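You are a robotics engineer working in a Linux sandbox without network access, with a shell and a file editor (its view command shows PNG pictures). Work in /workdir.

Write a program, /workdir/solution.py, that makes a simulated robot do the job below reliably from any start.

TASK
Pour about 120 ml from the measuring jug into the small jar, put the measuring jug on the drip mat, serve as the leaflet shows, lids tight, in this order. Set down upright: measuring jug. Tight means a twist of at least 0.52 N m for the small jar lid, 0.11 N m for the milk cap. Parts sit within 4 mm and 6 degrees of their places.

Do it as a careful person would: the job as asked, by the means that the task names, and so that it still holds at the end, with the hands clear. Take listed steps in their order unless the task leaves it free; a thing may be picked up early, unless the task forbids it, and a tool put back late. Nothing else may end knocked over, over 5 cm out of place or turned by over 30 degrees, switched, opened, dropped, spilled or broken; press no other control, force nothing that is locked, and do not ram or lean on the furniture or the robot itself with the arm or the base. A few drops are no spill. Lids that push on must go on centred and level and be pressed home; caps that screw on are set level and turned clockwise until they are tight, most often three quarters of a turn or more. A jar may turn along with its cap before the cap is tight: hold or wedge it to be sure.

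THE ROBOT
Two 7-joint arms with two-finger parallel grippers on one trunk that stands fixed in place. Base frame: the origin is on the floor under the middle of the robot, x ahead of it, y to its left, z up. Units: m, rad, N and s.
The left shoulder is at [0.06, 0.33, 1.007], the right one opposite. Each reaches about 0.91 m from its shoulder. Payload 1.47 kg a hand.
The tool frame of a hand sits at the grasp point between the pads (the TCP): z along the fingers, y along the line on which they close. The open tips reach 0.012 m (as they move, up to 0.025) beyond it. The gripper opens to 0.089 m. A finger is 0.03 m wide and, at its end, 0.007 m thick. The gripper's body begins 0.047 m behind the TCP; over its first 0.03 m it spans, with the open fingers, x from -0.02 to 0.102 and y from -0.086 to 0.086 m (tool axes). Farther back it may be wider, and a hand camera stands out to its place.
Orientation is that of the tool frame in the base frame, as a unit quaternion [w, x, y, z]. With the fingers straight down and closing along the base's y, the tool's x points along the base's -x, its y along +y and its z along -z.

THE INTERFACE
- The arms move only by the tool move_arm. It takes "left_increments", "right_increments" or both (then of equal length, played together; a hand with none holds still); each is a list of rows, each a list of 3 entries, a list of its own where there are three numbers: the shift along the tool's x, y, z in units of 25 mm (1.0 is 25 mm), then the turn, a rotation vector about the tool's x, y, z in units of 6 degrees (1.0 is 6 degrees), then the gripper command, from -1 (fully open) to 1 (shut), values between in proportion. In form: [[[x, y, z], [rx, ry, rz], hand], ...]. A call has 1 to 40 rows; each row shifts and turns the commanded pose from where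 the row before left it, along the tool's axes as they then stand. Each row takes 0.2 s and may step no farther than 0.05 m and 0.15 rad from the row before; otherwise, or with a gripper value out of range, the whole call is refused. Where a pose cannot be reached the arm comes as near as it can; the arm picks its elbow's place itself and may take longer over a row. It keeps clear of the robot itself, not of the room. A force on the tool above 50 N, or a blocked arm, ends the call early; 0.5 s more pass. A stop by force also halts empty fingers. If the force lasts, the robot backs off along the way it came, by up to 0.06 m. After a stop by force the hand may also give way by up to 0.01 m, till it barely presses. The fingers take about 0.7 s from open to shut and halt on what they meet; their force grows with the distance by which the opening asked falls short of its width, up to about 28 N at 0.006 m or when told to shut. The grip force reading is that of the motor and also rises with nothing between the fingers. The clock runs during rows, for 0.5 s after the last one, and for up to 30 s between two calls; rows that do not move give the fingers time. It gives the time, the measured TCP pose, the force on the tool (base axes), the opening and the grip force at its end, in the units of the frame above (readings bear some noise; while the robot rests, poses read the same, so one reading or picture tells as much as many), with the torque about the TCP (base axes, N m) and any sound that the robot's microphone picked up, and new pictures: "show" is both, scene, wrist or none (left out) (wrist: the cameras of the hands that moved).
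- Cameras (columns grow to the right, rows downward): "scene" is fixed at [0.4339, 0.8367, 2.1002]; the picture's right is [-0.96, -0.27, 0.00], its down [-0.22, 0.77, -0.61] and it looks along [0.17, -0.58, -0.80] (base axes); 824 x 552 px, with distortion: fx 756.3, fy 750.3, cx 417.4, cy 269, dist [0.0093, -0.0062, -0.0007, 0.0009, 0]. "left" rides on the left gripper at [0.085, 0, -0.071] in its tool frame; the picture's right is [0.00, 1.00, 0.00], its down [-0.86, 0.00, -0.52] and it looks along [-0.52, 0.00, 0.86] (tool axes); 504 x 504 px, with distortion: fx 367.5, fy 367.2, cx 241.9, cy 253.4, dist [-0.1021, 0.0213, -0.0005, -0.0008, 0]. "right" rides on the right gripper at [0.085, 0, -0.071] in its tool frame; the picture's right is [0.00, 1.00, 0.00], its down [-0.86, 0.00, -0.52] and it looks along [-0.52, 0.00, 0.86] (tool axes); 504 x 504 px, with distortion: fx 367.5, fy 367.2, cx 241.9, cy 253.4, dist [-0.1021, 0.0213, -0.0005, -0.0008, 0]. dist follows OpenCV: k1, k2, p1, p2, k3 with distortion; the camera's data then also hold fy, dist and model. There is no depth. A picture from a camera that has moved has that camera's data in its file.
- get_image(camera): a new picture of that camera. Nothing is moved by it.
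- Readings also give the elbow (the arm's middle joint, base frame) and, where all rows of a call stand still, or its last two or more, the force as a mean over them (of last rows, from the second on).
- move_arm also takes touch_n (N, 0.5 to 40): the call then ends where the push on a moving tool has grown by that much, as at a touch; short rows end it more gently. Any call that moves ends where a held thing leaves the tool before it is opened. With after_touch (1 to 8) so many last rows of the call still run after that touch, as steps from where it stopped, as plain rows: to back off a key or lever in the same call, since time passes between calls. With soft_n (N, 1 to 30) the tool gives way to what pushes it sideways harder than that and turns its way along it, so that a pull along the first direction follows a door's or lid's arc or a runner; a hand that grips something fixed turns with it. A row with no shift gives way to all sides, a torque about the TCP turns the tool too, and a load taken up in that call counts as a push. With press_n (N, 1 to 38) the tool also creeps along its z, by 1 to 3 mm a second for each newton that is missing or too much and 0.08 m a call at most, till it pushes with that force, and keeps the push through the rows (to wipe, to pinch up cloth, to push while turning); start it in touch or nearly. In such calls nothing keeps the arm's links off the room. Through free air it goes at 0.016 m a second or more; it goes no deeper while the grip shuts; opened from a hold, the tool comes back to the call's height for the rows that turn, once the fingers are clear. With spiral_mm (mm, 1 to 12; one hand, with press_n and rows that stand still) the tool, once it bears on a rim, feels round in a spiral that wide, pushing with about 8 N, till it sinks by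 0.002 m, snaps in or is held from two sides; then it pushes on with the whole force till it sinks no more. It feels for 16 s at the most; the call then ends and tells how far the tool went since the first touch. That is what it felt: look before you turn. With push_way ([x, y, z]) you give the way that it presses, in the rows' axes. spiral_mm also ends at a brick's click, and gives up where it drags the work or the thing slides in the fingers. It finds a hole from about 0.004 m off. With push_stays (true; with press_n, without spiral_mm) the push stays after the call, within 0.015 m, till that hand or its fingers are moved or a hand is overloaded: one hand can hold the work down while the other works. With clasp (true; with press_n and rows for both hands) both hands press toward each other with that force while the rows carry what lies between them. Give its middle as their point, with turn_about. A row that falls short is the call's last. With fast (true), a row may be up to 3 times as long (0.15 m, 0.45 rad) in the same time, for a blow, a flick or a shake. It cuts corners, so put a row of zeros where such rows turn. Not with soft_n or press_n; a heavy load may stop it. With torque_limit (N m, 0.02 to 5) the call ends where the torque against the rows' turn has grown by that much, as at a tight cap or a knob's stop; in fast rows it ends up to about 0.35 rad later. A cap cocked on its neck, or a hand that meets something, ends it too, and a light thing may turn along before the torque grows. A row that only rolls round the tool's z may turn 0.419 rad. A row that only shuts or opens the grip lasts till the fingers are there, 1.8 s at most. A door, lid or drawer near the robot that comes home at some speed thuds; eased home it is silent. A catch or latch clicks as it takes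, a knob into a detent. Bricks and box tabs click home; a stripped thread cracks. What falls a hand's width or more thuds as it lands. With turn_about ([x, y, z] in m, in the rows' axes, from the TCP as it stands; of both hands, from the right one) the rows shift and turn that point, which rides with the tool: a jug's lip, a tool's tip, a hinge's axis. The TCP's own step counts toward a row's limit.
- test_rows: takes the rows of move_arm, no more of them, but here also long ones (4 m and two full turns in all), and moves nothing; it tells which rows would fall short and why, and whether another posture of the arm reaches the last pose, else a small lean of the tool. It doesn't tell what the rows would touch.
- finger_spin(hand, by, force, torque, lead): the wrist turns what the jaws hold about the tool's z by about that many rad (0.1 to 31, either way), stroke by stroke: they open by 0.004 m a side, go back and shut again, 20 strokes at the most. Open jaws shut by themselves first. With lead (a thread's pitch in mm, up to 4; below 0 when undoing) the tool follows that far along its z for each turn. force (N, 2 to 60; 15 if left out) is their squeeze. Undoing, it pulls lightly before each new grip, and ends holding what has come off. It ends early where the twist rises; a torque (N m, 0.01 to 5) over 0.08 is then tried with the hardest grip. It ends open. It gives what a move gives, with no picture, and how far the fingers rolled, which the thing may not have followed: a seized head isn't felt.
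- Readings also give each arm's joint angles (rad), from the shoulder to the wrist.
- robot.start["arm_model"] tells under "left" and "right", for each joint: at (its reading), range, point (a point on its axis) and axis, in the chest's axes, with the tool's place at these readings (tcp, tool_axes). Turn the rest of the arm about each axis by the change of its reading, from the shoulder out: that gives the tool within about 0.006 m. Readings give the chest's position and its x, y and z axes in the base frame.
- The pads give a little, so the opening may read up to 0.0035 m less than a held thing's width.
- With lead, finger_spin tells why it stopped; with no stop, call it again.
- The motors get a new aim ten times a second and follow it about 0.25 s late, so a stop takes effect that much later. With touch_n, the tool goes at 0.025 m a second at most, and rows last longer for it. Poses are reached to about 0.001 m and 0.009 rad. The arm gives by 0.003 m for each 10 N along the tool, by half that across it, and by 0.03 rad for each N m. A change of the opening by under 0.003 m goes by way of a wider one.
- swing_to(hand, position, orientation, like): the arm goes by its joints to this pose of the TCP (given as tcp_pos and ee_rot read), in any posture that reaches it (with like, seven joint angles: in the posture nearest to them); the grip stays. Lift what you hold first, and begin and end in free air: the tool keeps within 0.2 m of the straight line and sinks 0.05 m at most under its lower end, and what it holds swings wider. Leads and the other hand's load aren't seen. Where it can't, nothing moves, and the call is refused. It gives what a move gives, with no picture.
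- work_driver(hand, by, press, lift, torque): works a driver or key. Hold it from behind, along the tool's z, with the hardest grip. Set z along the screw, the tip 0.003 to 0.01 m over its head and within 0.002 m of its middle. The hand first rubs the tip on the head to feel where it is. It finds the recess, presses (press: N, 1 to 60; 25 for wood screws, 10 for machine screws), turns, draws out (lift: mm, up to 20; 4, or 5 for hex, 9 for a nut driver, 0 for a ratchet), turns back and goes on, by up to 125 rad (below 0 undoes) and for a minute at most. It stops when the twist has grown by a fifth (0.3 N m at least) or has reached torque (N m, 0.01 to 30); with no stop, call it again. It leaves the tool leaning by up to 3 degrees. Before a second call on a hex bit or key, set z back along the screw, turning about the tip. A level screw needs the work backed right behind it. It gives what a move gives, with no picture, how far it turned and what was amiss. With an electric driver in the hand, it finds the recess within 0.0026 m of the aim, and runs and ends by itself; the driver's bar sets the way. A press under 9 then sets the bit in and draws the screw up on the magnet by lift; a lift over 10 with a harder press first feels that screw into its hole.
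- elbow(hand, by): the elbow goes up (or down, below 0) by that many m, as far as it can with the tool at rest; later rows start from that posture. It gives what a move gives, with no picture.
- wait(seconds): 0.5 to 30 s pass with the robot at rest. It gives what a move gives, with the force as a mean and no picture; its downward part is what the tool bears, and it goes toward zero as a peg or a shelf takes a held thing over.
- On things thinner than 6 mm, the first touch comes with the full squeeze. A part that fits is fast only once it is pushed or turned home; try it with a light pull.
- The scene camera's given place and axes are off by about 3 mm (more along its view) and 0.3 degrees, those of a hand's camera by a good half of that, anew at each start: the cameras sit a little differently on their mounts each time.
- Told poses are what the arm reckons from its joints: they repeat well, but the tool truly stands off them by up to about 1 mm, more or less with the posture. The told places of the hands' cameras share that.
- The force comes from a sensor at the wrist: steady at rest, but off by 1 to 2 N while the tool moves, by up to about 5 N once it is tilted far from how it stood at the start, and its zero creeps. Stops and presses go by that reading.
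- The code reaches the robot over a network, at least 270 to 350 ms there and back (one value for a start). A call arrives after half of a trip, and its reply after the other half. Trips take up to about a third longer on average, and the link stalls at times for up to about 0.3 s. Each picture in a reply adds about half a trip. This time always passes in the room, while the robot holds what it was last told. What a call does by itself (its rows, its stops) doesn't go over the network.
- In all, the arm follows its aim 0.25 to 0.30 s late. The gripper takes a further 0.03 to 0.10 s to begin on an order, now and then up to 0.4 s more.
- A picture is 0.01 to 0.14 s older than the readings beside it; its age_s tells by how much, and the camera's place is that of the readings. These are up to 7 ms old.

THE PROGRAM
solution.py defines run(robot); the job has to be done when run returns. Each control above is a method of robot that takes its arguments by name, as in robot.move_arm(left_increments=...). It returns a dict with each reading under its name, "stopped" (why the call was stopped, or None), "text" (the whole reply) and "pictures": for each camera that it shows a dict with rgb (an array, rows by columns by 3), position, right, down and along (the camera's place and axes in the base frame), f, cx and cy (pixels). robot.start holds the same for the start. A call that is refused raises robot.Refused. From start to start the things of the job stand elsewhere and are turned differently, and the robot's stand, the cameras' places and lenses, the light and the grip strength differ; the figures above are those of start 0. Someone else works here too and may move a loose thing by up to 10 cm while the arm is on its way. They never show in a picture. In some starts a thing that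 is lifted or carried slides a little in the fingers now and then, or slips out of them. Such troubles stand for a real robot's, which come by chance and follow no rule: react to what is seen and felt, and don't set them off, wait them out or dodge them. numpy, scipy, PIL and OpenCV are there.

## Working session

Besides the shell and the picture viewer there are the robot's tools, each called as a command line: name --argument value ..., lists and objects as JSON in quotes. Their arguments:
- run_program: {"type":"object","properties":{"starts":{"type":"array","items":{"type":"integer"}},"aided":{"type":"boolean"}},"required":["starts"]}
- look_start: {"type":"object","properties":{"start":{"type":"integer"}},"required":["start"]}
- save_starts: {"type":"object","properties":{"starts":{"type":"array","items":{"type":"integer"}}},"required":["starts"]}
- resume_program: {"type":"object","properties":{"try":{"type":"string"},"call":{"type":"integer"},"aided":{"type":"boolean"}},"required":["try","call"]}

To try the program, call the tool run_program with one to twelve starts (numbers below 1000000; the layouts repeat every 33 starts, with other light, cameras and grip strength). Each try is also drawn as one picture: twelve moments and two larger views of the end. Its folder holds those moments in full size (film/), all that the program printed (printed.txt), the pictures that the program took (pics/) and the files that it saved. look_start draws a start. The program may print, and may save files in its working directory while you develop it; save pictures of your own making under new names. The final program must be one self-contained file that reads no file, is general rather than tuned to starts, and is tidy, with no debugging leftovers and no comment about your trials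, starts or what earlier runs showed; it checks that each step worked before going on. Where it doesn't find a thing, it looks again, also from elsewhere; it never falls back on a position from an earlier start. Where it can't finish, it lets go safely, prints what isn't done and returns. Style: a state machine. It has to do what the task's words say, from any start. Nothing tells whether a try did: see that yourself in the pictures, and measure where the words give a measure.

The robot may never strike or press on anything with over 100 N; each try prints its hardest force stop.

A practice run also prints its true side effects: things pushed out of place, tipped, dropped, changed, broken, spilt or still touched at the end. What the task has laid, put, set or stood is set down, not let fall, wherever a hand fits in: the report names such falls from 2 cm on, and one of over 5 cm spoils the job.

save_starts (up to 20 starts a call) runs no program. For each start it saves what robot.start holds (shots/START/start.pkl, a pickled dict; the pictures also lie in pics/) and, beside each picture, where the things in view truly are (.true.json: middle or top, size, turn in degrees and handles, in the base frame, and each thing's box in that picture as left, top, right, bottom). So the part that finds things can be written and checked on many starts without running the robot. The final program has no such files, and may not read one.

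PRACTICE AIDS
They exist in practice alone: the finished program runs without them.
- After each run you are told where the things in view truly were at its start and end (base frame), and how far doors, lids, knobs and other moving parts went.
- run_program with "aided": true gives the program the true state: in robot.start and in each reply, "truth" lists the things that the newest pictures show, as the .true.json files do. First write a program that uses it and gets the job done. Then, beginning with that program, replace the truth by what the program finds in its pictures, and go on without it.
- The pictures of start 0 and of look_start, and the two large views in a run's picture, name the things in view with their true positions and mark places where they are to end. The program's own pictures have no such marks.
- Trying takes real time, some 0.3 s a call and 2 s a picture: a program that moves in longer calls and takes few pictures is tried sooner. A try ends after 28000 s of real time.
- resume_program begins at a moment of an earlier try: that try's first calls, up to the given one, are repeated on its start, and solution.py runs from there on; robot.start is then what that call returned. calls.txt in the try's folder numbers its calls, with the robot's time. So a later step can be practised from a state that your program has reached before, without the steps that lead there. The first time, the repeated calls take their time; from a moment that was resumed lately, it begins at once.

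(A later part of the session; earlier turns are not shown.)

```bash
cd /workdir; cat src/00_head.py src/10_geometry.py src/20_model.py
```

```text
"""Pours a coffee order into the small jar and serves it on the board as the leaflet shows.

The file is built up in layers: geometry, the arms' model, motion, vision, and the state machine of the job.
Lengths are in metres, poses are 4 x 4 matrices in the base frame, and joint angles are in radians;
all other angles are in degrees.
"""
import itertools
from collections import Counter

import cv2
import numpy as np
from scipy.linalg import block_diag
from scipy.spatial.distance import cdist
from scipy.spatial.transform import Rotation


# ----------------------------------------------------------------------------------------------- geometry

X, Y, Z = np.eye(3)
COUNTER = 0.900


def norm(v):
    return np.linalg.norm(v, axis=-1)


def unit(v):
    return v / np.maximum(norm(v), 1e-12)[..., None]


def wrap(angle):
    return (angle + 180) % 360 - 180


def direction(heading):
    a = np.radians(heading)
    return np.stack([np.cos(a), np.sin(a), np.zeros_like(a)], -1)


def heading_of(v):
    return np.degrees(np.arctan2(v[..., 1], v[..., 0]))


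def lean_of(pose):
    """Angle between a pose's z and the vertical."""
    return np.degrees(np.arccos(np.clip(pose[..., 2, 2], -1, 1)))


def spin(rotation_vector):
    return Rotation.from_rotvec(rotation_vector).as_matrix()


def frame(position=(0, 0, 0), yaw=0.0):
    pose = np.eye(4)
    c, s = np.cos(np.radians(yaw)), np.sin(np.radians(yaw))
    pose[:2, :2] = [[c, -s], [s, c]]
    pose[:3, 3] = position
    return pose


def inverse(pose):
    return np.linalg.inv(pose)


def origin(pose):
    return pose[..., :3, 3].copy()


def yaw_of(pose):
    return heading_of(pose[..., :3, 0])


def apply(pose, points):
    """Points of a frame (or of a stack of frames) in that frame's parent."""
    points = np.asarray(points, float)
    offset = pose[..., :3, 3] if points.ndim == 1 else pose[..., None, :3, 3]
    return points @ np.swapaxes(pose[..., :3, :3], -1, -2) + offset


def shifted(pose, by):
    moved = pose.copy()
    moved[..., :3, 3] += by
    return moved


def turned(pose, axis, angle, about=None):
    about = origin(pose) if about is None else about
    turn = np.eye(4)
    turn[:3, :3] = spin(unit(np.asarray(axis, float)) * np.radians(angle))
    turn[:3, 3] = about - turn[:3, :3] @ about
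    return turn @ pose


def tool_pose(position, heading, pitch):
    """The fingers point along heading, pitch below the level. Beyond 90 the camera is underneath."""
    c, s = np.cos(np.radians(pitch)), np.sin(np.radians(pitch))
    pose = frame(position, heading)
    pose[:3, :3] = pose[:3, :3] @ [[s, 0, c], [0, -1, 0], [c, 0, -s]]
    return pose


def backed(pose, distance):
    return shifted(pose, -distance * pose[..., :3, 2])


def turn_between(a, b):
    """Rotation vector, in a's axes, that takes pose a to pose b."""
    return Rotation.from_matrix(np.swapaxes(a[..., :3, :3], -1, -2) @ b[..., :3, :3]).as_rotvec()


def blend(a, b, share):
    pose = shifted(a, share * (origin(b) - origin(a)))
    pose[..., :3, :3] = a[..., :3, :3] @ spin(share * turn_between(a, b))
    return pose


def steps_between(a, b, step, turn):
    return int(np.ceil(max(np.max(norm(origin(b) - origin(a))) / step, np.max(norm(turn_between(a, b))) / turn, 1)))


def densify(strokes, step=0.02, turn=0.14):
    """Strokes (count, key poses, 4, 4) with poses filled in between their key poses."""
    poses = [strokes[:, 0]]
    for k in range(1, strokes.shape[1]):
        a, b = strokes[:, k - 1], strokes[:, k]
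        count = steps_between(a, b, step, turn)
        poses += [blend(a, b, (i + 1) / count) for i in range(count)]
    return np.stack(poses, 1)


def block(centre, half_x, half_y, low, high, yaw=0.0, rounding=0.0):
    """An obstacle: an upright box whose upright edges may be rounded."""
    return (centre[0], centre[1], half_x, half_y, low, high, yaw, rounding)


def post(centre, radius, low, high):
    return block(centre, radius, radius, low, high, 0.0, radius)


def distance_to(blocks, points, horizon=0.12):
    """Distance from each point to the nearest block, up to the horizon."""
    x, y, z = np.ascontiguousarray(points.reshape(-1, 3).T)
    nearest = np.full(len(x), horizon)
    for cx, cy, half_x, half_y, low, high, yaw, rounding in blocks:
        c, s = np.cos(np.radians(yaw)), np.sin(np.radians(yaw))
        near = np.flatnonzero((z < high + horizon)
                              & (abs(x - cx) < abs(c) * half_x + abs(s) * half_y + horizon)
                              & (abs(y - cy) < abs(s) * half_x + abs(c) * half_y + horizon))
        dx, dy = x[near] - cx, y[near] - cy
        a, b = abs(c * dx + s * dy) - half_x + rounding, abs(c * dy - s * dx) - half_y + rounding
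        flat = np.hypot(np.maximum(a, 0), np.maximum(b, 0)) + np.minimum(np.maximum(a, b), 0) - rounding
        up = np.maximum(z[near] - high, low - z[near])
        gap = np.hypot(np.maximum(flat, 0), np.maximum(up, 0)) + np.minimum(np.maximum(flat, up), 0)
        nearest[near] = np.minimum(nearest[near], gap)
    return nearest.reshape(points.shape[:-1])



def distance_to_balls(centres, radii, points):
    """Distance from each point to the nearest of some balls."""
    flat = points.reshape(-1, 3)
    parts = [(cdist(part, centres) - radii).min(1) for part in np.array_split(flat, 1 + len(flat) // 4000)]
    return np.concatenate(parts).reshape(points.shape[:-1])

# ----------------------------------------------------------------------------------------- the arms' model

OPEN = 0.089
LINK_OFFSETS = np.array([[0, 0, 0], [0, 0, 0], [0, 0, 0.293], [0.0525, 0, 0], [-0.0775, 0, 0.3425], [0, 0, 0],
                         [-0.076, 0, 0.097], [0, 0, 0.150]])
TOOL = 7
ELBOW_STRAIGHT = 0.40
# Capsules round the left arm (the right one is its mirror image): link, one end, other end, radius.
ARM_CAPSULES = [
    (0, (0, 0, -0.11), (0, 0, 0), 0.055), (1, (0, -0.085, 0), (0, -0.08, 0.11), 0.05),
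    (2, (0, 0, -0.18), (0, 0, -0.06), 0.05), (3, (0, -0.005, 0), (0, 0.085, 0), 0.05),
    (3, (-0.06, 0.07, 0.06), (-0.0775, 0, 0.11), 0.047), (4, (0, 0, -0.19), (0, 0, -0.14), 0.046),
    (4, (0, 0.04, -0.1), (0, 0.07, -0.06), 0.035), (4, (0, 0.07, -0.03), (0, 0.06, 0), 0.04),
    (5, (0, 0.025, 0), (0, -0.012, 0), 0.044), (5, (-0.038, 0, 0), (-0.038, 0, 0), 0.04),
    (5, (-0.076, 0, 0), (-0.076, 0, 0.075), 0.043)]
PALM_BALLS = [(0, 0, -0.14, 0.04), (0, 0, -0.11, 0.038), (0, -0.025, -0.072, 0.027), (0, 0.025, -0.072, 0.027),
              (0.09, 0, -0.083, 0.02), (0.06, 0, -0.11, 0.012), (-0.055, 0, -0.115, 0.018), (-0.055, 0, -0.09, 0.018),
              (0, 0.05, -0.135, 0.012), (0, -0.05, -0.135, 0.012)]
# Balls round one finger: across it, out from its pad, back from its tip, radius.
FINGER_BALLS = [(x, 0.004, back, 0.0045) for x in (-0.011, 0, 0.011) for back in (0.0045, 0.015)] + [
    (-0.009, 0.007, 0.028, 0.0075), (0.009, 0.007, 0.028, 0.0075), (-0.006, 0.018, 0.042, 0.012),
    (0.006, 0.018, 0.042, 0.012), (0, 0.03, 0.058, 0.012)]
ARM_MARGIN, PALM_MARGIN, FINGER_MARGIN, BODY_MARGIN = 0.008, 0.004, 0.0005, 0.012


def tip_reach(width):
    """How far the finger tips stand beyond the TCP at an opening."""
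    return np.sqrt(0.055 ** 2 - (width / 2 - 0.009) ** 2) - 0.030


def hand_balls(widths):
    """Balls (x, y, z, radius, softness) round the gripper at each of some openings, in the tool frame."""
    balls = [(x, y, z, r + PALM_MARGIN, 0.008) for x, y, z, r in PALM_BALLS]
    for width, side in itertools.product(widths, (-1, 1)):
        balls += [(x, side * (width / 2 + out), tip_reach(width) - back, r + FINGER_MARGIN, 0.003)
                  for x, out, back, r in FINGER_BALLS]
    return np.array(balls)


def joint_turns(angles, about_y):
    c, s = np.cos(angles), np.sin(angles)
    i, j, fixed = (2, 0, 1) if about_y else (0, 1, 2)
    turns = np.zeros(np.shape(angles) + (3, 3))
    turns[..., i, i], turns[..., i, j], turns[..., j, i], turns[..., j, j] = c, -s, s, c
    turns[..., fixed, fixed] = 1
    return turns


class ArmModel:
    """Kinematics and outline of one arm; all methods work on stacks of postures or poses."""

    def __init__(self, description, chest):
        self.shoulder = np.array(description["point"][0]) + chest
        self.side = np.sign(self.shoulder[1])
        self.low, self.high = np.array(description["range"]).T
        self.sense = np.where(np.arange(7) % 2, 1, -self.side)
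        links, balls = [], []
        for link, a, b, radius in ARM_CAPSULES:
            for x, y, z in np.linspace(a, b, 1 + int(np.ceil(norm(np.subtract(a, b)) / radius))):
                links.append(link)
                balls.append((x, y * self.side, z, radius + ARM_MARGIN, 0.015))
        self.links, self.balls = np.array(links), np.array(balls)

    def frames(self, postures):
        """Poses of the seven links and of the tool."""
        postures = np.asarray(postures)
        frames = np.zeros(postures.shape[:-1] + (8, 4, 4))
        axes, position = np.eye(3), self.shoulder
        for i, offset in enumerate(LINK_OFFSETS):
            position = position + axes @ offset
            axes = axes * [-1, -1, 1] if i == TOOL else axes @ joint_turns(postures[..., i] * self.sense[i], i % 2)
            frames[..., i, :3, :3], frames[..., i, :3, 3] = axes, position
        frames[..., 3, 3] = 1
        return frames

    def tool(self, postures):
        return self.frames(postures)[..., TOOL, :, :]

    def centres(self, postures, hand):
        """Centres of the arm's balls, followed by those of the hand's."""
        frames = self.frames(postures)
        parts = [apply(frames[..., link, :, :], self.balls[self.links == link, :3]) for link in np.unique(self.links)]
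        return np.concatenate(parts + [apply(frames[..., TOOL, :, :], hand[:, :3])], -2)

    def solve(self, poses):
        """The postures that reach each pose, sampled by their last joint, and the number of the pose of each."""
        last = np.arange(-2.94, 2.95, 0.06)
        owner, last = np.repeat(np.arange(len(poses)), len(last)), np.tile(last, len(poses))
        sixth = (poses[owner, :3, :3] * [-1, -1, 1]) @ joint_turns(-last, False)
        reach = origin(poses)[owner] - sixth @ (LINK_OFFSETS[6] + LINK_OFFSETS[7]) - self.shoulder
        upper, fore = LINK_OFFSETS[2] + LINK_OFFSETS[3], LINK_OFFSETS[4]
        cosine = (norm(reach) ** 2 - upper @ upper - fore @ fore) / (2 * norm(upper) * norm(fore))
        elbow = ELBOW_STRAIGHT + np.arccos(np.clip(cosine, -1, 1))
        bent, line, hinge = unit(upper + joint_turns(elbow, True) @ fore), unit(reach), sixth[:, :, 1]
        along = np.sum(hinge * line, 1)
        across = hinge - along[:, None] * line
        swivel = -along / np.tan(elbow - np.arctan2(bent[:, 0], bent[:, 2])) / np.maximum(norm(across), 1e-9)
        keep = (abs(cosine) < 1) & (abs(swivel) < 1)
        owner, last, sixth, elbow, bent, line, across, swivel = (
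            v[keep] for v in (owner, last, sixth, elbow, bent, line, unit(across), swivel[:, None]))
        postures = []
        for elbow_side, shoulder_side in itertools.product((1, -1), repeat=2):
            out = swivel * across + elbow_side * np.sqrt(1 - swivel ** 2) * np.cross(line, across)
            third = np.stack([out, np.cross(line, out), line], 2) @ np.stack([np.cross(Y, bent), Y + 0 * bent, bent], 1)
            wrist = np.swapaxes(third @ joint_turns(elbow, True), 1, 2) @ sixth
            signed = shoulder_side * third
            postures.append(self.sense * np.stack([
                np.arctan2(signed[:, 1, 2], signed[:, 0, 2]), shoulder_side * np.arccos(np.clip(third[:, 2, 2], -1, 1)),
                np.arctan2(signed[:, 2, 1], -signed[:, 2, 0]), elbow, np.arctan2(-wrist[:, 0, 1], wrist[:, 1, 1]),
                np.arctan2(-wrist[:, 2, 0], wrist[:, 2, 2]), last], 1))
        postures, owner = np.concatenate(postures), np.tile(owner, 4)
        keep = np.isfinite(self.strain(postures))
        return postures[keep], owner[keep]

    def track(self, postures, paths):
        """The postures that the arm takes by itself along paths of poses; NaN where it falls short."""
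        trail = []
        for k in range(paths.shape[1]):
            before = postures
            for _ in range(3):
                frames = self.frames(postures)
                tool = frames[:, TOOL]
                axes = np.where((np.arange(7) % 2)[:, None], frames[:, :7, :3, 1], -self.side * frames[:, :7, :3, 2])
                rates = np.concatenate([np.cross(axes, origin(tool)[:, None] - origin(frames[:, :7])), axes], 2)
                twist = (tool[:, :3, :3] @ turn_between(tool, paths[:, k])[..., None])[..., 0]
                miss = np.concatenate([origin(paths[:, k]) - origin(tool), twist], 1)
                gram = np.swapaxes(rates, 1, 2) @ rates + 1e-6 * np.eye(6)
                postures = postures + np.clip((rates @ np.linalg.solve(gram, miss[..., None]))[..., 0], -0.5, 0.5)
            lost = (norm(miss) > 0.002) | (abs(postures - before).max(1) > 0.45)
            trail.append(np.where(lost[:, None], np.nan, postures))
        return np.stack(trail, 1)

    def strain(self, postures):
        """How awkward postures are; infinite at a joint's end or with the elbow straight."""
        room = np.minimum(postures - self.low, self.high - postures)
        bend = postures[..., 3] - ELBOW_STRAIGHT
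        cost = (np.exp(-room / 0.15).sum(-1) + 3 * np.exp(-bend / 0.2)
                + np.maximum(abs(postures[..., 0] - 0.3) - 1.2, 0) + np.maximum(abs(postures[..., 2]) - 1.3, 0)
                + 0.3 * np.maximum(abs(postures[..., 4]) - 1.6, 0) + 0.5 * np.maximum(0.3 - postures[..., 5], 0))
        return np.where((room.min(-1) > 0.08) & (bend > 0.17), cost, np.inf)
```

```bash
cd /workdir; cat src/30_motion.py src/35_things.py
```

```text
# ------------------------------------------------------------------------------------------------- motion

class Setback(Exception):
    """A step did not work out; the state machine looks again and has another go."""


class Plan:
    """One of several offered strokes, with the postures at its two ends and its cost."""

    def __init__(self, index, stroke, first, last, cost):
        self.index, self.stroke, self.first, self.last, self.cost = index, stroke, first, last, cost


class Arm:
    """Plans and makes the moves of one arm so that it stays clear of the room and of the other arm.

    held is the thing in the hand, hold its pose in the tool frame, and grasp the way it was taken.
    While the hand is at close quarters with something, way_out is the shift that gets it clear.
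    """

    def __init__(self, robot, name, readings):
        self.robot, self.name, self.readings = robot, name, readings
        self.model = ArmModel(robot.start["arm_model"][name], robot.start["chest position"][2] * Z)
        self.other = None
        self.opening, self.settled = OPEN, True
        self.held = self.hold = self.grasp = self.way_out = None
        self.random = np.random.default_rng(0)

    def reading(self, what):
        return np.array(self.readings[f"{self.name}_{what}"], float)

    @property
    def posture(self):
        return self.reading("joint angles")

    @property
    def width(self):
        return float(self.reading("width"))

    @property
    def pose(self):
        pose = frame(self.reading("tcp_pos"))
        pose[:3, :3] = Rotation.from_quat(np.roll(self.reading("ee_rot"), -1)).as_matrix()
        return pose

    def hand(self):
        """Balls round the gripper as it is now and round what it holds."""
        balls = hand_balls([self.width])
        return np.concatenate([balls, self.held.balls(self.hold)]) if self.held else balls

    def outline(self, posture=None, hand=None):
        """Centres and radii of all balls round this arm."""
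        hand = self.hand() if hand is None else hand
        centres = self.model.centres(self.posture if posture is None else posture, hand)
        return centres, np.concatenate([self.model.balls, hand])[:, 3]

    # Planning

    def gaps(self, postures, hand, blocks, other=None):
        """Free distance of every ball in each posture from the room, the other arm and the arm itself."""
        centres, radii = self.outline(postures, hand)
        gaps = distance_to(blocks, centres) - radii
        other = self.other.outline() if other is None else other
        gaps = np.minimum(gaps, distance_to_balls(*other, centres) - radii - BODY_MARGIN)
        links = np.concatenate([self.model.links, np.full(len(hand), TOOL)])
        for outer, inner in ((links >= 5, links <= 2), (links == TOOL, (links == 3) | (links == 4))):
            outer = outer & (radii > 0.012)
            apart = norm(centres[..., outer, None, :] - centres[..., None, inner, :]) - radii[inner]
            gaps[..., outer] = np.minimum(gaps[..., outer], apart.min(-1) - radii[outer] + ARM_MARGIN)
        return gaps

    @staticmethod
    def crowding(gaps, balls):
        """Cost of being near to things; infinite on contact."""
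        cost = np.sqrt(np.exp(-2 * np.maximum(gaps, 0) / balls[:, 4]).sum(-1))
        return np.where(gaps.min(-1) > 0, 3 * cost, np.inf)

    def effort(self, postures, hand, blocks, other=None):
        balls = np.concatenate([self.model.balls, hand])
        return self.model.strain(postures) + self.crowding(self.gaps(postures, hand, blocks, other), balls)

    def rate(self, strokes, hand, blocks, costs=0.0, other=None, near=None, breadth=60):
        """Plans for those of the strokes (lists of key poses) that the arm can make, the best first."""
        strokes = np.array(strokes)
        if not len(strokes):
            return []
        near = self.posture if near is None else near
        paths = densify(strokes)
        costs = np.zeros(len(strokes)) + costs
        first_guess = costs + self.crowding(distance_to(blocks, apply(paths, hand[:, :3])) - hand[:, 3], hand).max(1)
        free = np.flatnonzero(np.isfinite(first_guess))
        postures, owner = self.model.solve(strokes[free, -1])
        owner = free[owner]
        score = first_guess[owner] + self.model.strain(postures) + 0.15 * norm(postures - near)
        postures, owner = self.shortlist(postures, owner, score, breadth, 30)
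        score = costs[owner] + self.effort(postures, hand, blocks, other) + 0.15 * norm(postures - near)
        postures, owner = self.shortlist(postures, owner, score, breadth, 4)
        if not len(owner):
            return []
        trails = self.model.track(postures, paths[owner, ::-1])[:, ::-1]
        whole = np.isfinite(self.model.strain(trails)).all(1)
        trails, owner = trails[whole], owner[whole]
        score = costs[owner] + self.effort(trails, hand, blocks, other).max(1) + 0.15 * norm(trails[:, 0] - near)
        plans = {}
        for i in np.argsort(score):
            if np.isfinite(score[i]) and owner[i] not in plans:
                plans[owner[i]] = Plan(owner[i], strokes[owner[i]], trails[i, 0], trails[i, -1], score[i])
        return list(plans.values())

    @staticmethod
    def shortlist(postures, owner, score, owners, each):
        """The best few clearly different postures of each of the best owners."""
        order = np.argsort(score)
        order = order[np.isfinite(score[order])]
        cells = np.column_stack([owner[order], np.round(postures[order][:, [0, 2, 4]] / 0.45)])
        order = order[np.sort(np.unique(cells, axis=0, return_index=True)[1])]
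        best = list(dict.fromkeys(owner[order]))[:owners]
        keep = np.array([i for number in best for i in order[owner[order] == number][:each]], int)
        return postures[keep], owner[keep]

    def swing_costs(self, starts, ends, blocks, floor, upright):
        """Cost of straight joint moves; infinite where one is not clear or tips the load too far."""
        hand = self.hand()
        span = abs(ends - starts).max(-1)
        shares = np.linspace(0, 1, int(np.clip(span.max() / 0.04, 12, 60)))[None, :, None]
        postures = starts[:, None] * (1 - shares) + ends[:, None] * shares
        tools = self.model.tool(postures)
        places = origin(tools)
        straying = norm(places - places[:, :1] * (1 - shares) - places[:, -1:] * shares).max(1)
        sinking = np.minimum(places[:, 0, 2], places[:, -1, 2]) - places[..., 2].min(1)
        good = (straying < 0.15) & (sinking < 0.035)
        if upright:
            axis, limit = upright
            good &= (tools[..., 2, :3] @ axis).min(1) > np.cos(np.radians(limit))
        costs = np.full(len(span), np.inf)
        balls = np.concatenate([self.model.balls, hand])
        crowding = self.crowding((self.gaps(postures[good], hand, blocks) - floor) / 2, balls)
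        costs[good] = 1 + span[good] + 2 * crowding.mean(1) + crowding.max(1)
        return costs

    def route(self, goal, blocks, upright=None):
        """Postures to swing through to the goal, or None. upright: an axis of the tool, and how far it may lean."""
        start, hand = self.posture, self.hand()
        ends = np.array([start, goal])
        floor = np.minimum(self.gaps(ends, hand, blocks).min(0) - 0.001, 0)
        direct = self.swing_costs(ends[:1], ends[1:], blocks, floor, upright)[0]
        if direct < self.swing_costs(ends, ends, blocks, floor, None).max() + abs(goal - start).max() + 0.7:
            return [goal]
        for count in (24, 70):
            stops = self.stopovers(start, goal, count, upright is None)
            stops = stops[np.isfinite(self.effort(stops, hand, blocks))]
            if not len(stops):
                continue
            out = self.swing_costs(start + 0 * stops, stops, blocks, floor, upright)
            home = self.swing_costs(stops, goal + 0 * stops, blocks, floor, upright)
            if np.isfinite(min(direct, (out + home).min())):
                return [goal] if direct < (out + home).min() else [stops[np.argmin(out + home)], goal]
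            pairs = np.array([(i, j) for i in np.argsort(out)[:12] for j in np.argsort(home)[:12]
                              if np.isfinite(out[i] + home[j])], int).reshape(-1, 2)
            if len(pairs):
                i, j = pairs.T
                total = out[i] + self.swing_costs(stops[i], stops[j], blocks, floor, upright) + home[j]
                if np.isfinite(total.min()):
                    return [*stops[pairs[np.argmin(total)]], goal]
        return None

    def stopovers(self, start, goal, count, may_tip):
        """Postures that hold the tool somewhere above the way between two postures."""
        a, b = self.model.tool(np.array([start, goal]))
        shares = np.clip(self.random.uniform(-0.15, 1.15, count), 0, 1)
        between = start + shares[:, None] * (goal - start)
        poses = np.array([blend(a, b, share) for share in shares])
        swung = self.model.tool(between)
        for i, pose in enumerate(poses):
            turn = swung[i, :3, :3] @ pose[:3, :3].T
            if not may_tip:
                turn = spin(Z * np.arctan2(turn[1, 0] - turn[0, 1], turn[0, 0] + turn[1, 1]))
            pose[:3, :3] = turn @ pose[:3, :3]
        poses = shifted(poses, self.random.uniform([-0.12, -0.08, 0.02], [0.06, 0.08, 0.22], (count, 3)))
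        postures, owner = self.model.solve(poses)
        return self.shortlist(postures, owner, norm(postures - between[owner]), count, 1)[0]

    # Moving

    def call(self, control, **arguments):
        before = self.pose
        reply = getattr(self.robot, control)(**arguments)
        self.readings.update(reply)
        self.settled = norm(origin(self.pose) - origin(before)) < 0.0015 and norm(turn_between(before, self.pose)) < 0.01
        return reply

    def settle(self):
        """Lets the arm come to rest after a move."""
        if not self.settled:
            self.call("wait", seconds=0.5)

    def travel(self, goal, blocks, upright=None):
        """Swings to a posture; tells whether there was a way."""
        if abs(goal - self.posture).max() < 0.02:
            return True
        stops = self.route(goal, blocks, upright)
        for posture in stops or []:
            pose = self.model.tool(posture)
            quaternion = np.roll(Rotation.from_matrix(pose[:3, :3]).as_quat(), 1)
            try:
                reply = self.call("swing_to", hand=self.name, position=origin(pose).tolist(),
                                  orientation=quaternion.tolist(), like=posture.tolist())
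            except self.robot.Refused:
                return False
            if reply["stopped"]:
                raise Setback(f"the {self.name} arm was stopped on its way: {reply['stopped']}")
        return stops is not None

    def command(self):
        return float(np.clip(1 - 2 * self.opening / OPEN, -1, 1))

    def play(self, rows, **options):
        """Plays rows; returns the last reply."""
        for first in range(0, len(rows), 40):
            reply = self.call("move_arm", **{f"{self.name}_increments": rows[first:first + 40]}, **options)
            if reply["stopped"]:
                break
        return reply

    def rows_through(self, poses, step, turn):
        rows, at = [], self.pose
        for pose in poses:
            count = steps_between(at, pose, step, turn)
            shift, twist = (origin(pose) - origin(at)) / count, turn_between(at, pose) / count
            for i in range(count):
                axes = at[:3, :3] @ spin(twist * i)
                rows.append([(shift @ axes / 0.025).tolist(), (np.degrees(twist) / 6).tolist(), self.command()])
            at = pose
        return rows

    def probe(self, *poses, step=0.02, turn=0.12, **options):
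        """Moves the tool in straight lines through poses; the move may be stopped on the way."""
        return self.play(self.rows_through(poses, step, turn), **options)

    def move(self, *poses, **options):
        """A straight move that has to run to its end."""
        reply = self.probe(*poses, **options)
        if reply["stopped"]:
            raise Setback(f"the {self.name} hand was stopped: {reply['stopped']}")
        return reply

    def stay(self, rows=1, **options):
        return self.play([[[0, 0, 0], [0, 0, 0], self.command()]] * rows, **options)

    def grip(self, opening):
        if opening != self.opening:
            self.opening = opening
            self.stay()

    def withdraw(self):
        if self.way_out is not None:
            way_out, self.way_out = self.way_out, None
            self.move(shifted(self.pose, way_out), step=0.01)

    def check_grip(self):
        if self.held and self.width < max(self.grasp.width - 0.008, self.grasp.width / 2):
            raise Setback(f"the {self.held.name} slipped out of the fingers")


# --------------------------------------------------------------------------------------------- the things

MM = 0.001
ALL_ROUND = tuple(range(0, 360, 15))


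class Grasp:
    """A way to hold a thing: the tool's pose in the thing's frame, and the thing's width between the pads."""

    def __init__(self, tool, width, opening, cost):
        self.tool, self.width, self.opening, self.cost = tool, width, opening, cost


def grasps(point, width, beyond, pitches, best, headings=(0,), cost=0.0, slack=14):
    """Grasps of a point (mm) that lies beyond the TCP by so much; the nearer the best pitch, the better."""
    return [Grasp(backed(tool_pose(np.array(point) * MM, heading, pitch), beyond * MM), width * MM,
                  min((width + slack) * MM, OPEN), cost + abs(pitch - best) / 40)
            for heading in headings for pitch in pitches]


def spaced(reach, step):
    """Even steps from -reach to reach."""
    return np.linspace(-reach, reach, 1 + int(np.ceil(2 * reach / step - 1e-9))) if reach > 0 else np.zeros(1)


def drum(radius, low, high):
    return post((0, 0), radius * MM, low * MM, high * MM)


def slab(left, right, half_width, low, high):
    return block(((left + right) / 2 * MM, 0), (right - left) / 2 * MM, half_width * MM, low * MM, high * MM)


class Thing:
    """A thing on the counter. Its frame sits in the middle of its foot, with z upward and x toward its handle."""

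    def __init__(self, name, bulk, turns=(0,)):
        self.name, self.bulk, self.turns = name, bulk, turns
        self.height = max(part[5] for part in bulk)
        self.radius = max(part[3] for part in bulk)
        self.extent = max(norm(np.array([abs(part[0]) + part[2], part[3], self.height / 2])) for part in bulk)
        self.pose = self.base = None

    def move_to(self, pose):
        """Gives the thing a new pose; what sits in it or on it goes along."""
        for rider in THINGS:
            if rider.base is self and rider.pose is not None:
                rider.move_to(pose @ inverse(self.pose) @ rider.pose)
        self.pose = pose

    @property
    def middle(self):
        return apply(self.pose, Z * self.height / 2)

    @property
    def upright(self):
        return lean_of(self.pose) < 4

    def alike(self, poses):
        """All poses in which the thing is placed just as in one of these."""
        return [pose @ frame(yaw=turn) for pose in poses for turn in self.turns]

    def blocks(self, pose=None):
        """The thing as obstacles."""
        pose = self.pose if pose is None else pose
        if lean_of(pose) < 4:
            return [block(apply(pose, (x, y, 0)), half_x, half_y, pose[2, 3] + low, pose[2, 3] + high, yaw_of(pose), r)
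                    for x, y, half_x, half_y, low, high, _, r in self.bulk]
        level, blocks = frame(yaw=heading_of(pose[:3, 2])), []
        for x, _, half_x, half_y, low, high, _, _ in self.bulk:
            centre = apply(pose, (x, 0, (low + high) / 2))
            a, b, c = abs((level.T @ pose)[:3, :3]) @ (half_x, half_y, (high - low) / 2)
            blocks.append(block(centre, a, b, centre[2] - c, centre[2] + c, yaw_of(level)))
        return blocks

    def balls(self, pose):
        """Balls (x, y, z, radius, softness) that cover the thing."""
        balls = []
        for x, _, half_x, half_y, low, high, _, rounding in self.bulk:
            size = np.clip(half_y, 0.01, min(0.02, max(high - low, 0.01)))
            if rounding > size:
                plan = (rounding - size) * direction(np.arange(0, 360, 45))
            else:
                plan = np.outer(x + spaced(half_x - size, 2 * size), X)
            for point, z in itertools.product(plan, (low + high) / 2 + spaced((high - low - size) / 2, 1.5 * size)):
                balls.append((*apply(pose, point + z * Z), 1.15 * size + 0.002, 0.008))
        return np.array(balls)


BOARD = Thing("serving board", [slab(-150, 150, 58, 0, 26)])
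HOLDER = Thing("garnish holder", [slab(-220, 220, 32, 0, 8), slab(150, 218, 17, 0, 30), slab(51, 113, 10, 0, 18)])
MAT = Thing("drip mat", [slab(-55, 55, 55, 0, 7)])
JUG = Thing("measuring jug", [drum(38, 0, 55), drum(45, 55, 122), slab(-52, -40, 10, 105, 122),
                              slab(42, 75, 6, 33, 118)])
JAR = Thing("small jar", [drum(32, 0, 102), slab(32, 63, 6, 17, 81)])
CLOSED_JAR = Thing("closed jar", [drum(32, 0, 105), slab(32, 63, 6, 17, 81)])
LID = Thing("jar lid", [drum(32, 0, 14)], ALL_ROUND)
BOTTLE = Thing("milk bottle", [drum(20, 0, 56), drum(13, 56, 74)], ALL_ROUND)
CAP = Thing("milk cap", [drum(17, 0, 14)], ALL_ROUND)
VIAL = Thing("syrup vial", [drum(14, 0, 62)], ALL_ROUND)
CORK = Thing("cork", [drum(8, 0, 9), drum(12, 9, 21)], ALL_ROUND)
STRAW = Thing("straw", [drum(6, 0, 160)], ALL_ROUND)
STIRRER = Thing("stirrer", [drum(4, 0, 130), drum(7, 130, 150)], ALL_ROUND)
TAG = Thing("order tag", [slab(-25, 25, 2.5, 0, 46)])
COLLAR = Thing("pump collar", [drum(19, 0, 18)], ALL_ROUND)
THINGS = [BOARD, HOLDER, MAT, JUG, CLOSED_JAR, JAR, LID, STRAW, STIRRER, TAG, COLLAR, VIAL, CAP, BOTTLE, CORK]
FLAT = (BOARD, HOLDER, MAT)
MAT_FLOOR = 0.004

# Where the leaflet shows each part: in or on which thing, and its pose in that thing's frame.
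PLACES = {thing: (base, frame(np.array(position) * MM, yaw)) for thing, base, position, yaw in [
    (JAR, BOARD, (-90, 0, 14), 180), (LID, JAR, (0, 0, 91), 0), (BOTTLE, BOARD, (4.7, 15.6, 12), 0),
    (CAP, BOTTLE, (0, 0, 63), 0), (VIAL, BOARD, (65.7, 20, 12), 0), (CORK, VIAL, (0, 0, 52.7), 0),
    (STRAW, BOARD, (122, 34, 4), 0), (STIRRER, BOARD, (122, -20, 4), 0), (TAG, BOARD, (40, -40.3, 14), 0)]}
# Where the garnish waits in its holder.
SOCKETS = {TAG: frame((0.082, 0, 0.008)), STRAW: frame((0.164, 0, 0.008)), STIRRER: frame((0.204, 0, 0.008))}
# How much higher a closure rests before it is screwed or pressed home.
PROUD = {LID: 0.005, CAP: 0.005, CORK: 0.002}

STEEP = (90, 75, 105, 60, 120)
GRASPS = {
    JAR: grasps((0, 0, 95), 57, 13, (90, 75, 60), 90, ALL_ROUND),
    CLOSED_JAR: grasps((0, 0, 98), 64, 10, STEEP, 90, ALL_ROUND),
    LID: grasps((0, 0, 7), 64, 14.5, (90,), 90) + grasps((0, 0, 10), 64, 16, (80, 100, 70, 110), 90, cost=1),
    BOTTLE: grasps((0, 0, 44), 40, 10, STEEP + (45, 130), 85),
    CAP: grasps((0, 0, 7), 34, 19, (90,), 90) + grasps((0, 0, 10), 34, 21, (80, 100, 70, 110), 90, cost=1),
    VIAL: grasps((0, 0, 40), 28, 14, STEEP + (45, 130), 85),
    CORK: grasps((0, 0, 15), 24, 20, STEEP, 90),
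    STRAW: grasps((0, 0, 145), 12, 6, STEEP + (45, 135, 30), 80),
    STIRRER: grasps((0, 0, 140), 14, 8, STEEP + (45, 135, 30), 80),
    TAG: grasps((0, 0, 35), 5, 14, STEEP + (45, 135), 90, (0, 180))}
# Grasps of a part that lies or leans, from deep to shallow, and of one that stands on its head.
SLANTED = (45, 135, 30, 150, 60, 120)
FALLEN = {part: [grasp for rank, beyond in enumerate(depths)
                 for grasp in grasps((0, 0, z), width, beyond, pitches, 90, headings, cost=1.5 * rank)]
          for part, z, width, depths, pitches, headings in [
              (BOTTLE, 30, 40, (8, 13, 18, 22), SLANTED + (90,), (0,)),
              (VIAL, 28, 28, (14, 18, 22, 26), SLANTED + (90,), (0,)), (CORK, 12, 24, (25, 27, 29), SLANTED, (0,)),
              (CAP, 7, 34, (19, 21, 23), (90, 75, 105), (0,)), (LID, 7, 64, (14.5, 17, 19), (90, 80, 100), (0,)),
              (STRAW, 110, 12, (27, 29, 31, 33), SLANTED[:4], (0,)), (STIRRER, 133, 14, (26, 28, 30, 32), SLANTED[:4], (0,)),
              (TAG, 28, 50, (30, 32, 34, 36), SLANTED[:4], (90, 270))]}
FALLEN[CAP] += grasps((0, 0, 14.5), 34, 19, (45, 135), 90, cost=4)
FALLEN[LID] += grasps((0, 0, 19.5), 64, 7.5, (45, 135), 90, cost=4)
FLIPPED = {CORK: grasps((0, 0, 5), 24, 17.5, (-45, -135), -90), CAP: grasps((0, 0, -1.5), 34, 17.5, (-45, -135), -90),
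           LID: grasps((0, 0, -5.5), 64, 7.5, (-45, -135), -90)}
JAR_BY_HANDLE = (grasps((55, 0, 64), 11, 10, (15, 22, 30), 22, (180,), slack=30)
                 + grasps((55, 0, 64), 11, 10, (135, 145, 155), 150, slack=30))
JUG_BY_HANDLE = (grasps((69, 0, 80), 10, 10, (20, 35), 35, (180,), slack=24)
                 + grasps((68, 0, 95), 10, 10, (50, 65), 35, (180,), slack=24)
                 + grasps((67, 0, 103), 10, 8, (80, 95), 35, (180,), slack=24))
JUG_BY_BODY = grasps((0, 0, 68), 78, 8, (15, 25), 20, range(-45, 46, 15), cost=1.5)
TWISTS = {LID: grasps((0, 0, 7), 64, 5, (90,), 90) + grasps((0, 0, 7), 64, 6, (80, 70, 60), 90, cost=2),
          CAP: grasps((0, 0, 7), 34, 13, (90,), 90) + grasps((0, 0, 7), 34, 14, (80, 70, 60), 90, cost=2)}

# The fixed things round the board, as offsets from its middle: x from and to, y from and to, and the top's height.
FURNITURE = [
    (0.02, 0.45, -0.605, -0.30, 0.9, 1.012), (0.08, 0.45, -0.56, -0.335, 1.0, 1.18), (0.3, 0.5, -0.6, -0.3, 1.0, 1.26),
    (-0.02, 0.1, -0.525, -0.37, 1.115, 1.155), (0.0, 0.02, -0.375, -0.325, 0.94, 0.99),
    (0.115, 0.38, 0.26, 0.48, 0.9, 1.1), (0.09, 0.40, 0.26, 0.48, 1.1, 1.40), (0.325, 0.5, -0.19, 0.19, 0.9, 1.2),
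    (0.45, 1.0, -2.0, 2.0, 0.9, 2.0), (-0.07, 0.45, 0.55, 1.2, 0.9, 1.03), (0.15, 0.45, 0.5, 1.2, 0.9, 1.22),
    (-0.1, 0.45, -1.0, -0.6, 0.9, 0.94)]
COUNTER_EDGE = -0.295
WORKSPACE = (0.65, 0.1)
TRUNK = [post((-0.105, 0), 0.04, 0.7, 2.0), block((0, 0), 0.2, 0.45, 0.6, 0.74)]


class Room:
    """What the arms have to keep clear of. While things are unaccounted for, they leave headroom over the counter."""

    def __init__(self, centre):
        self.centre = np.array([centre[0], centre[1], COUNTER])
        self.headroom = 0.0
        self.fixed = TRUNK + [block(self.centre + ((x0 + x1) / 2, (y0 + y1) / 2, 0), (x1 - x0) / 2, (y1 - y0) / 2,
                                    low, high) for x0, x1, y0, y1, low, high in FURNITURE]

    def clutter(self, *but):
        return self.fixed + [part for thing in THINGS if thing.pose is not None and thing not in but
                             for part in thing.blocks()]

    def blocks(self, *but):
        return [block(self.centre + (COUNTER_EDGE + 1) * X, 1, 2, 0, COUNTER + self.headroom)] + self.clutter(*but)

    def grid(self, step, margin):
        """Points all over the part of the counter where the work is done."""
        x, y = np.meshgrid(np.arange(COUNTER_EDGE + margin, 0.33, step), np.arange(-0.62, 0.55, step), indexing="ij")
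        return self.centre + np.stack([x, y, 0 * x], -1)

    def free_spots(self, clearance, near, within, *but):
        """Bare spots of the counter within reach of some points, well apart; roomy ones near a point come first."""
        spots = self.grid(0.01, 0.055).reshape(-1, 3)
        for point, reach in within:
            spots = spots[norm(spots[:, :2] - point[:2]) < reach]
        room = np.minimum(distance_to(self.clutter(*but), spots, 0.2) - clearance, 0.04)
        order = np.argsort(norm(spots - near) - 4 * room)
        spots = spots[order[room[order] > 0]]
        chosen = []
        while len(spots):
            chosen.append(spots[0])
            spots = spots[norm(spots - spots[0]) > 0.045]
        return chosen
```

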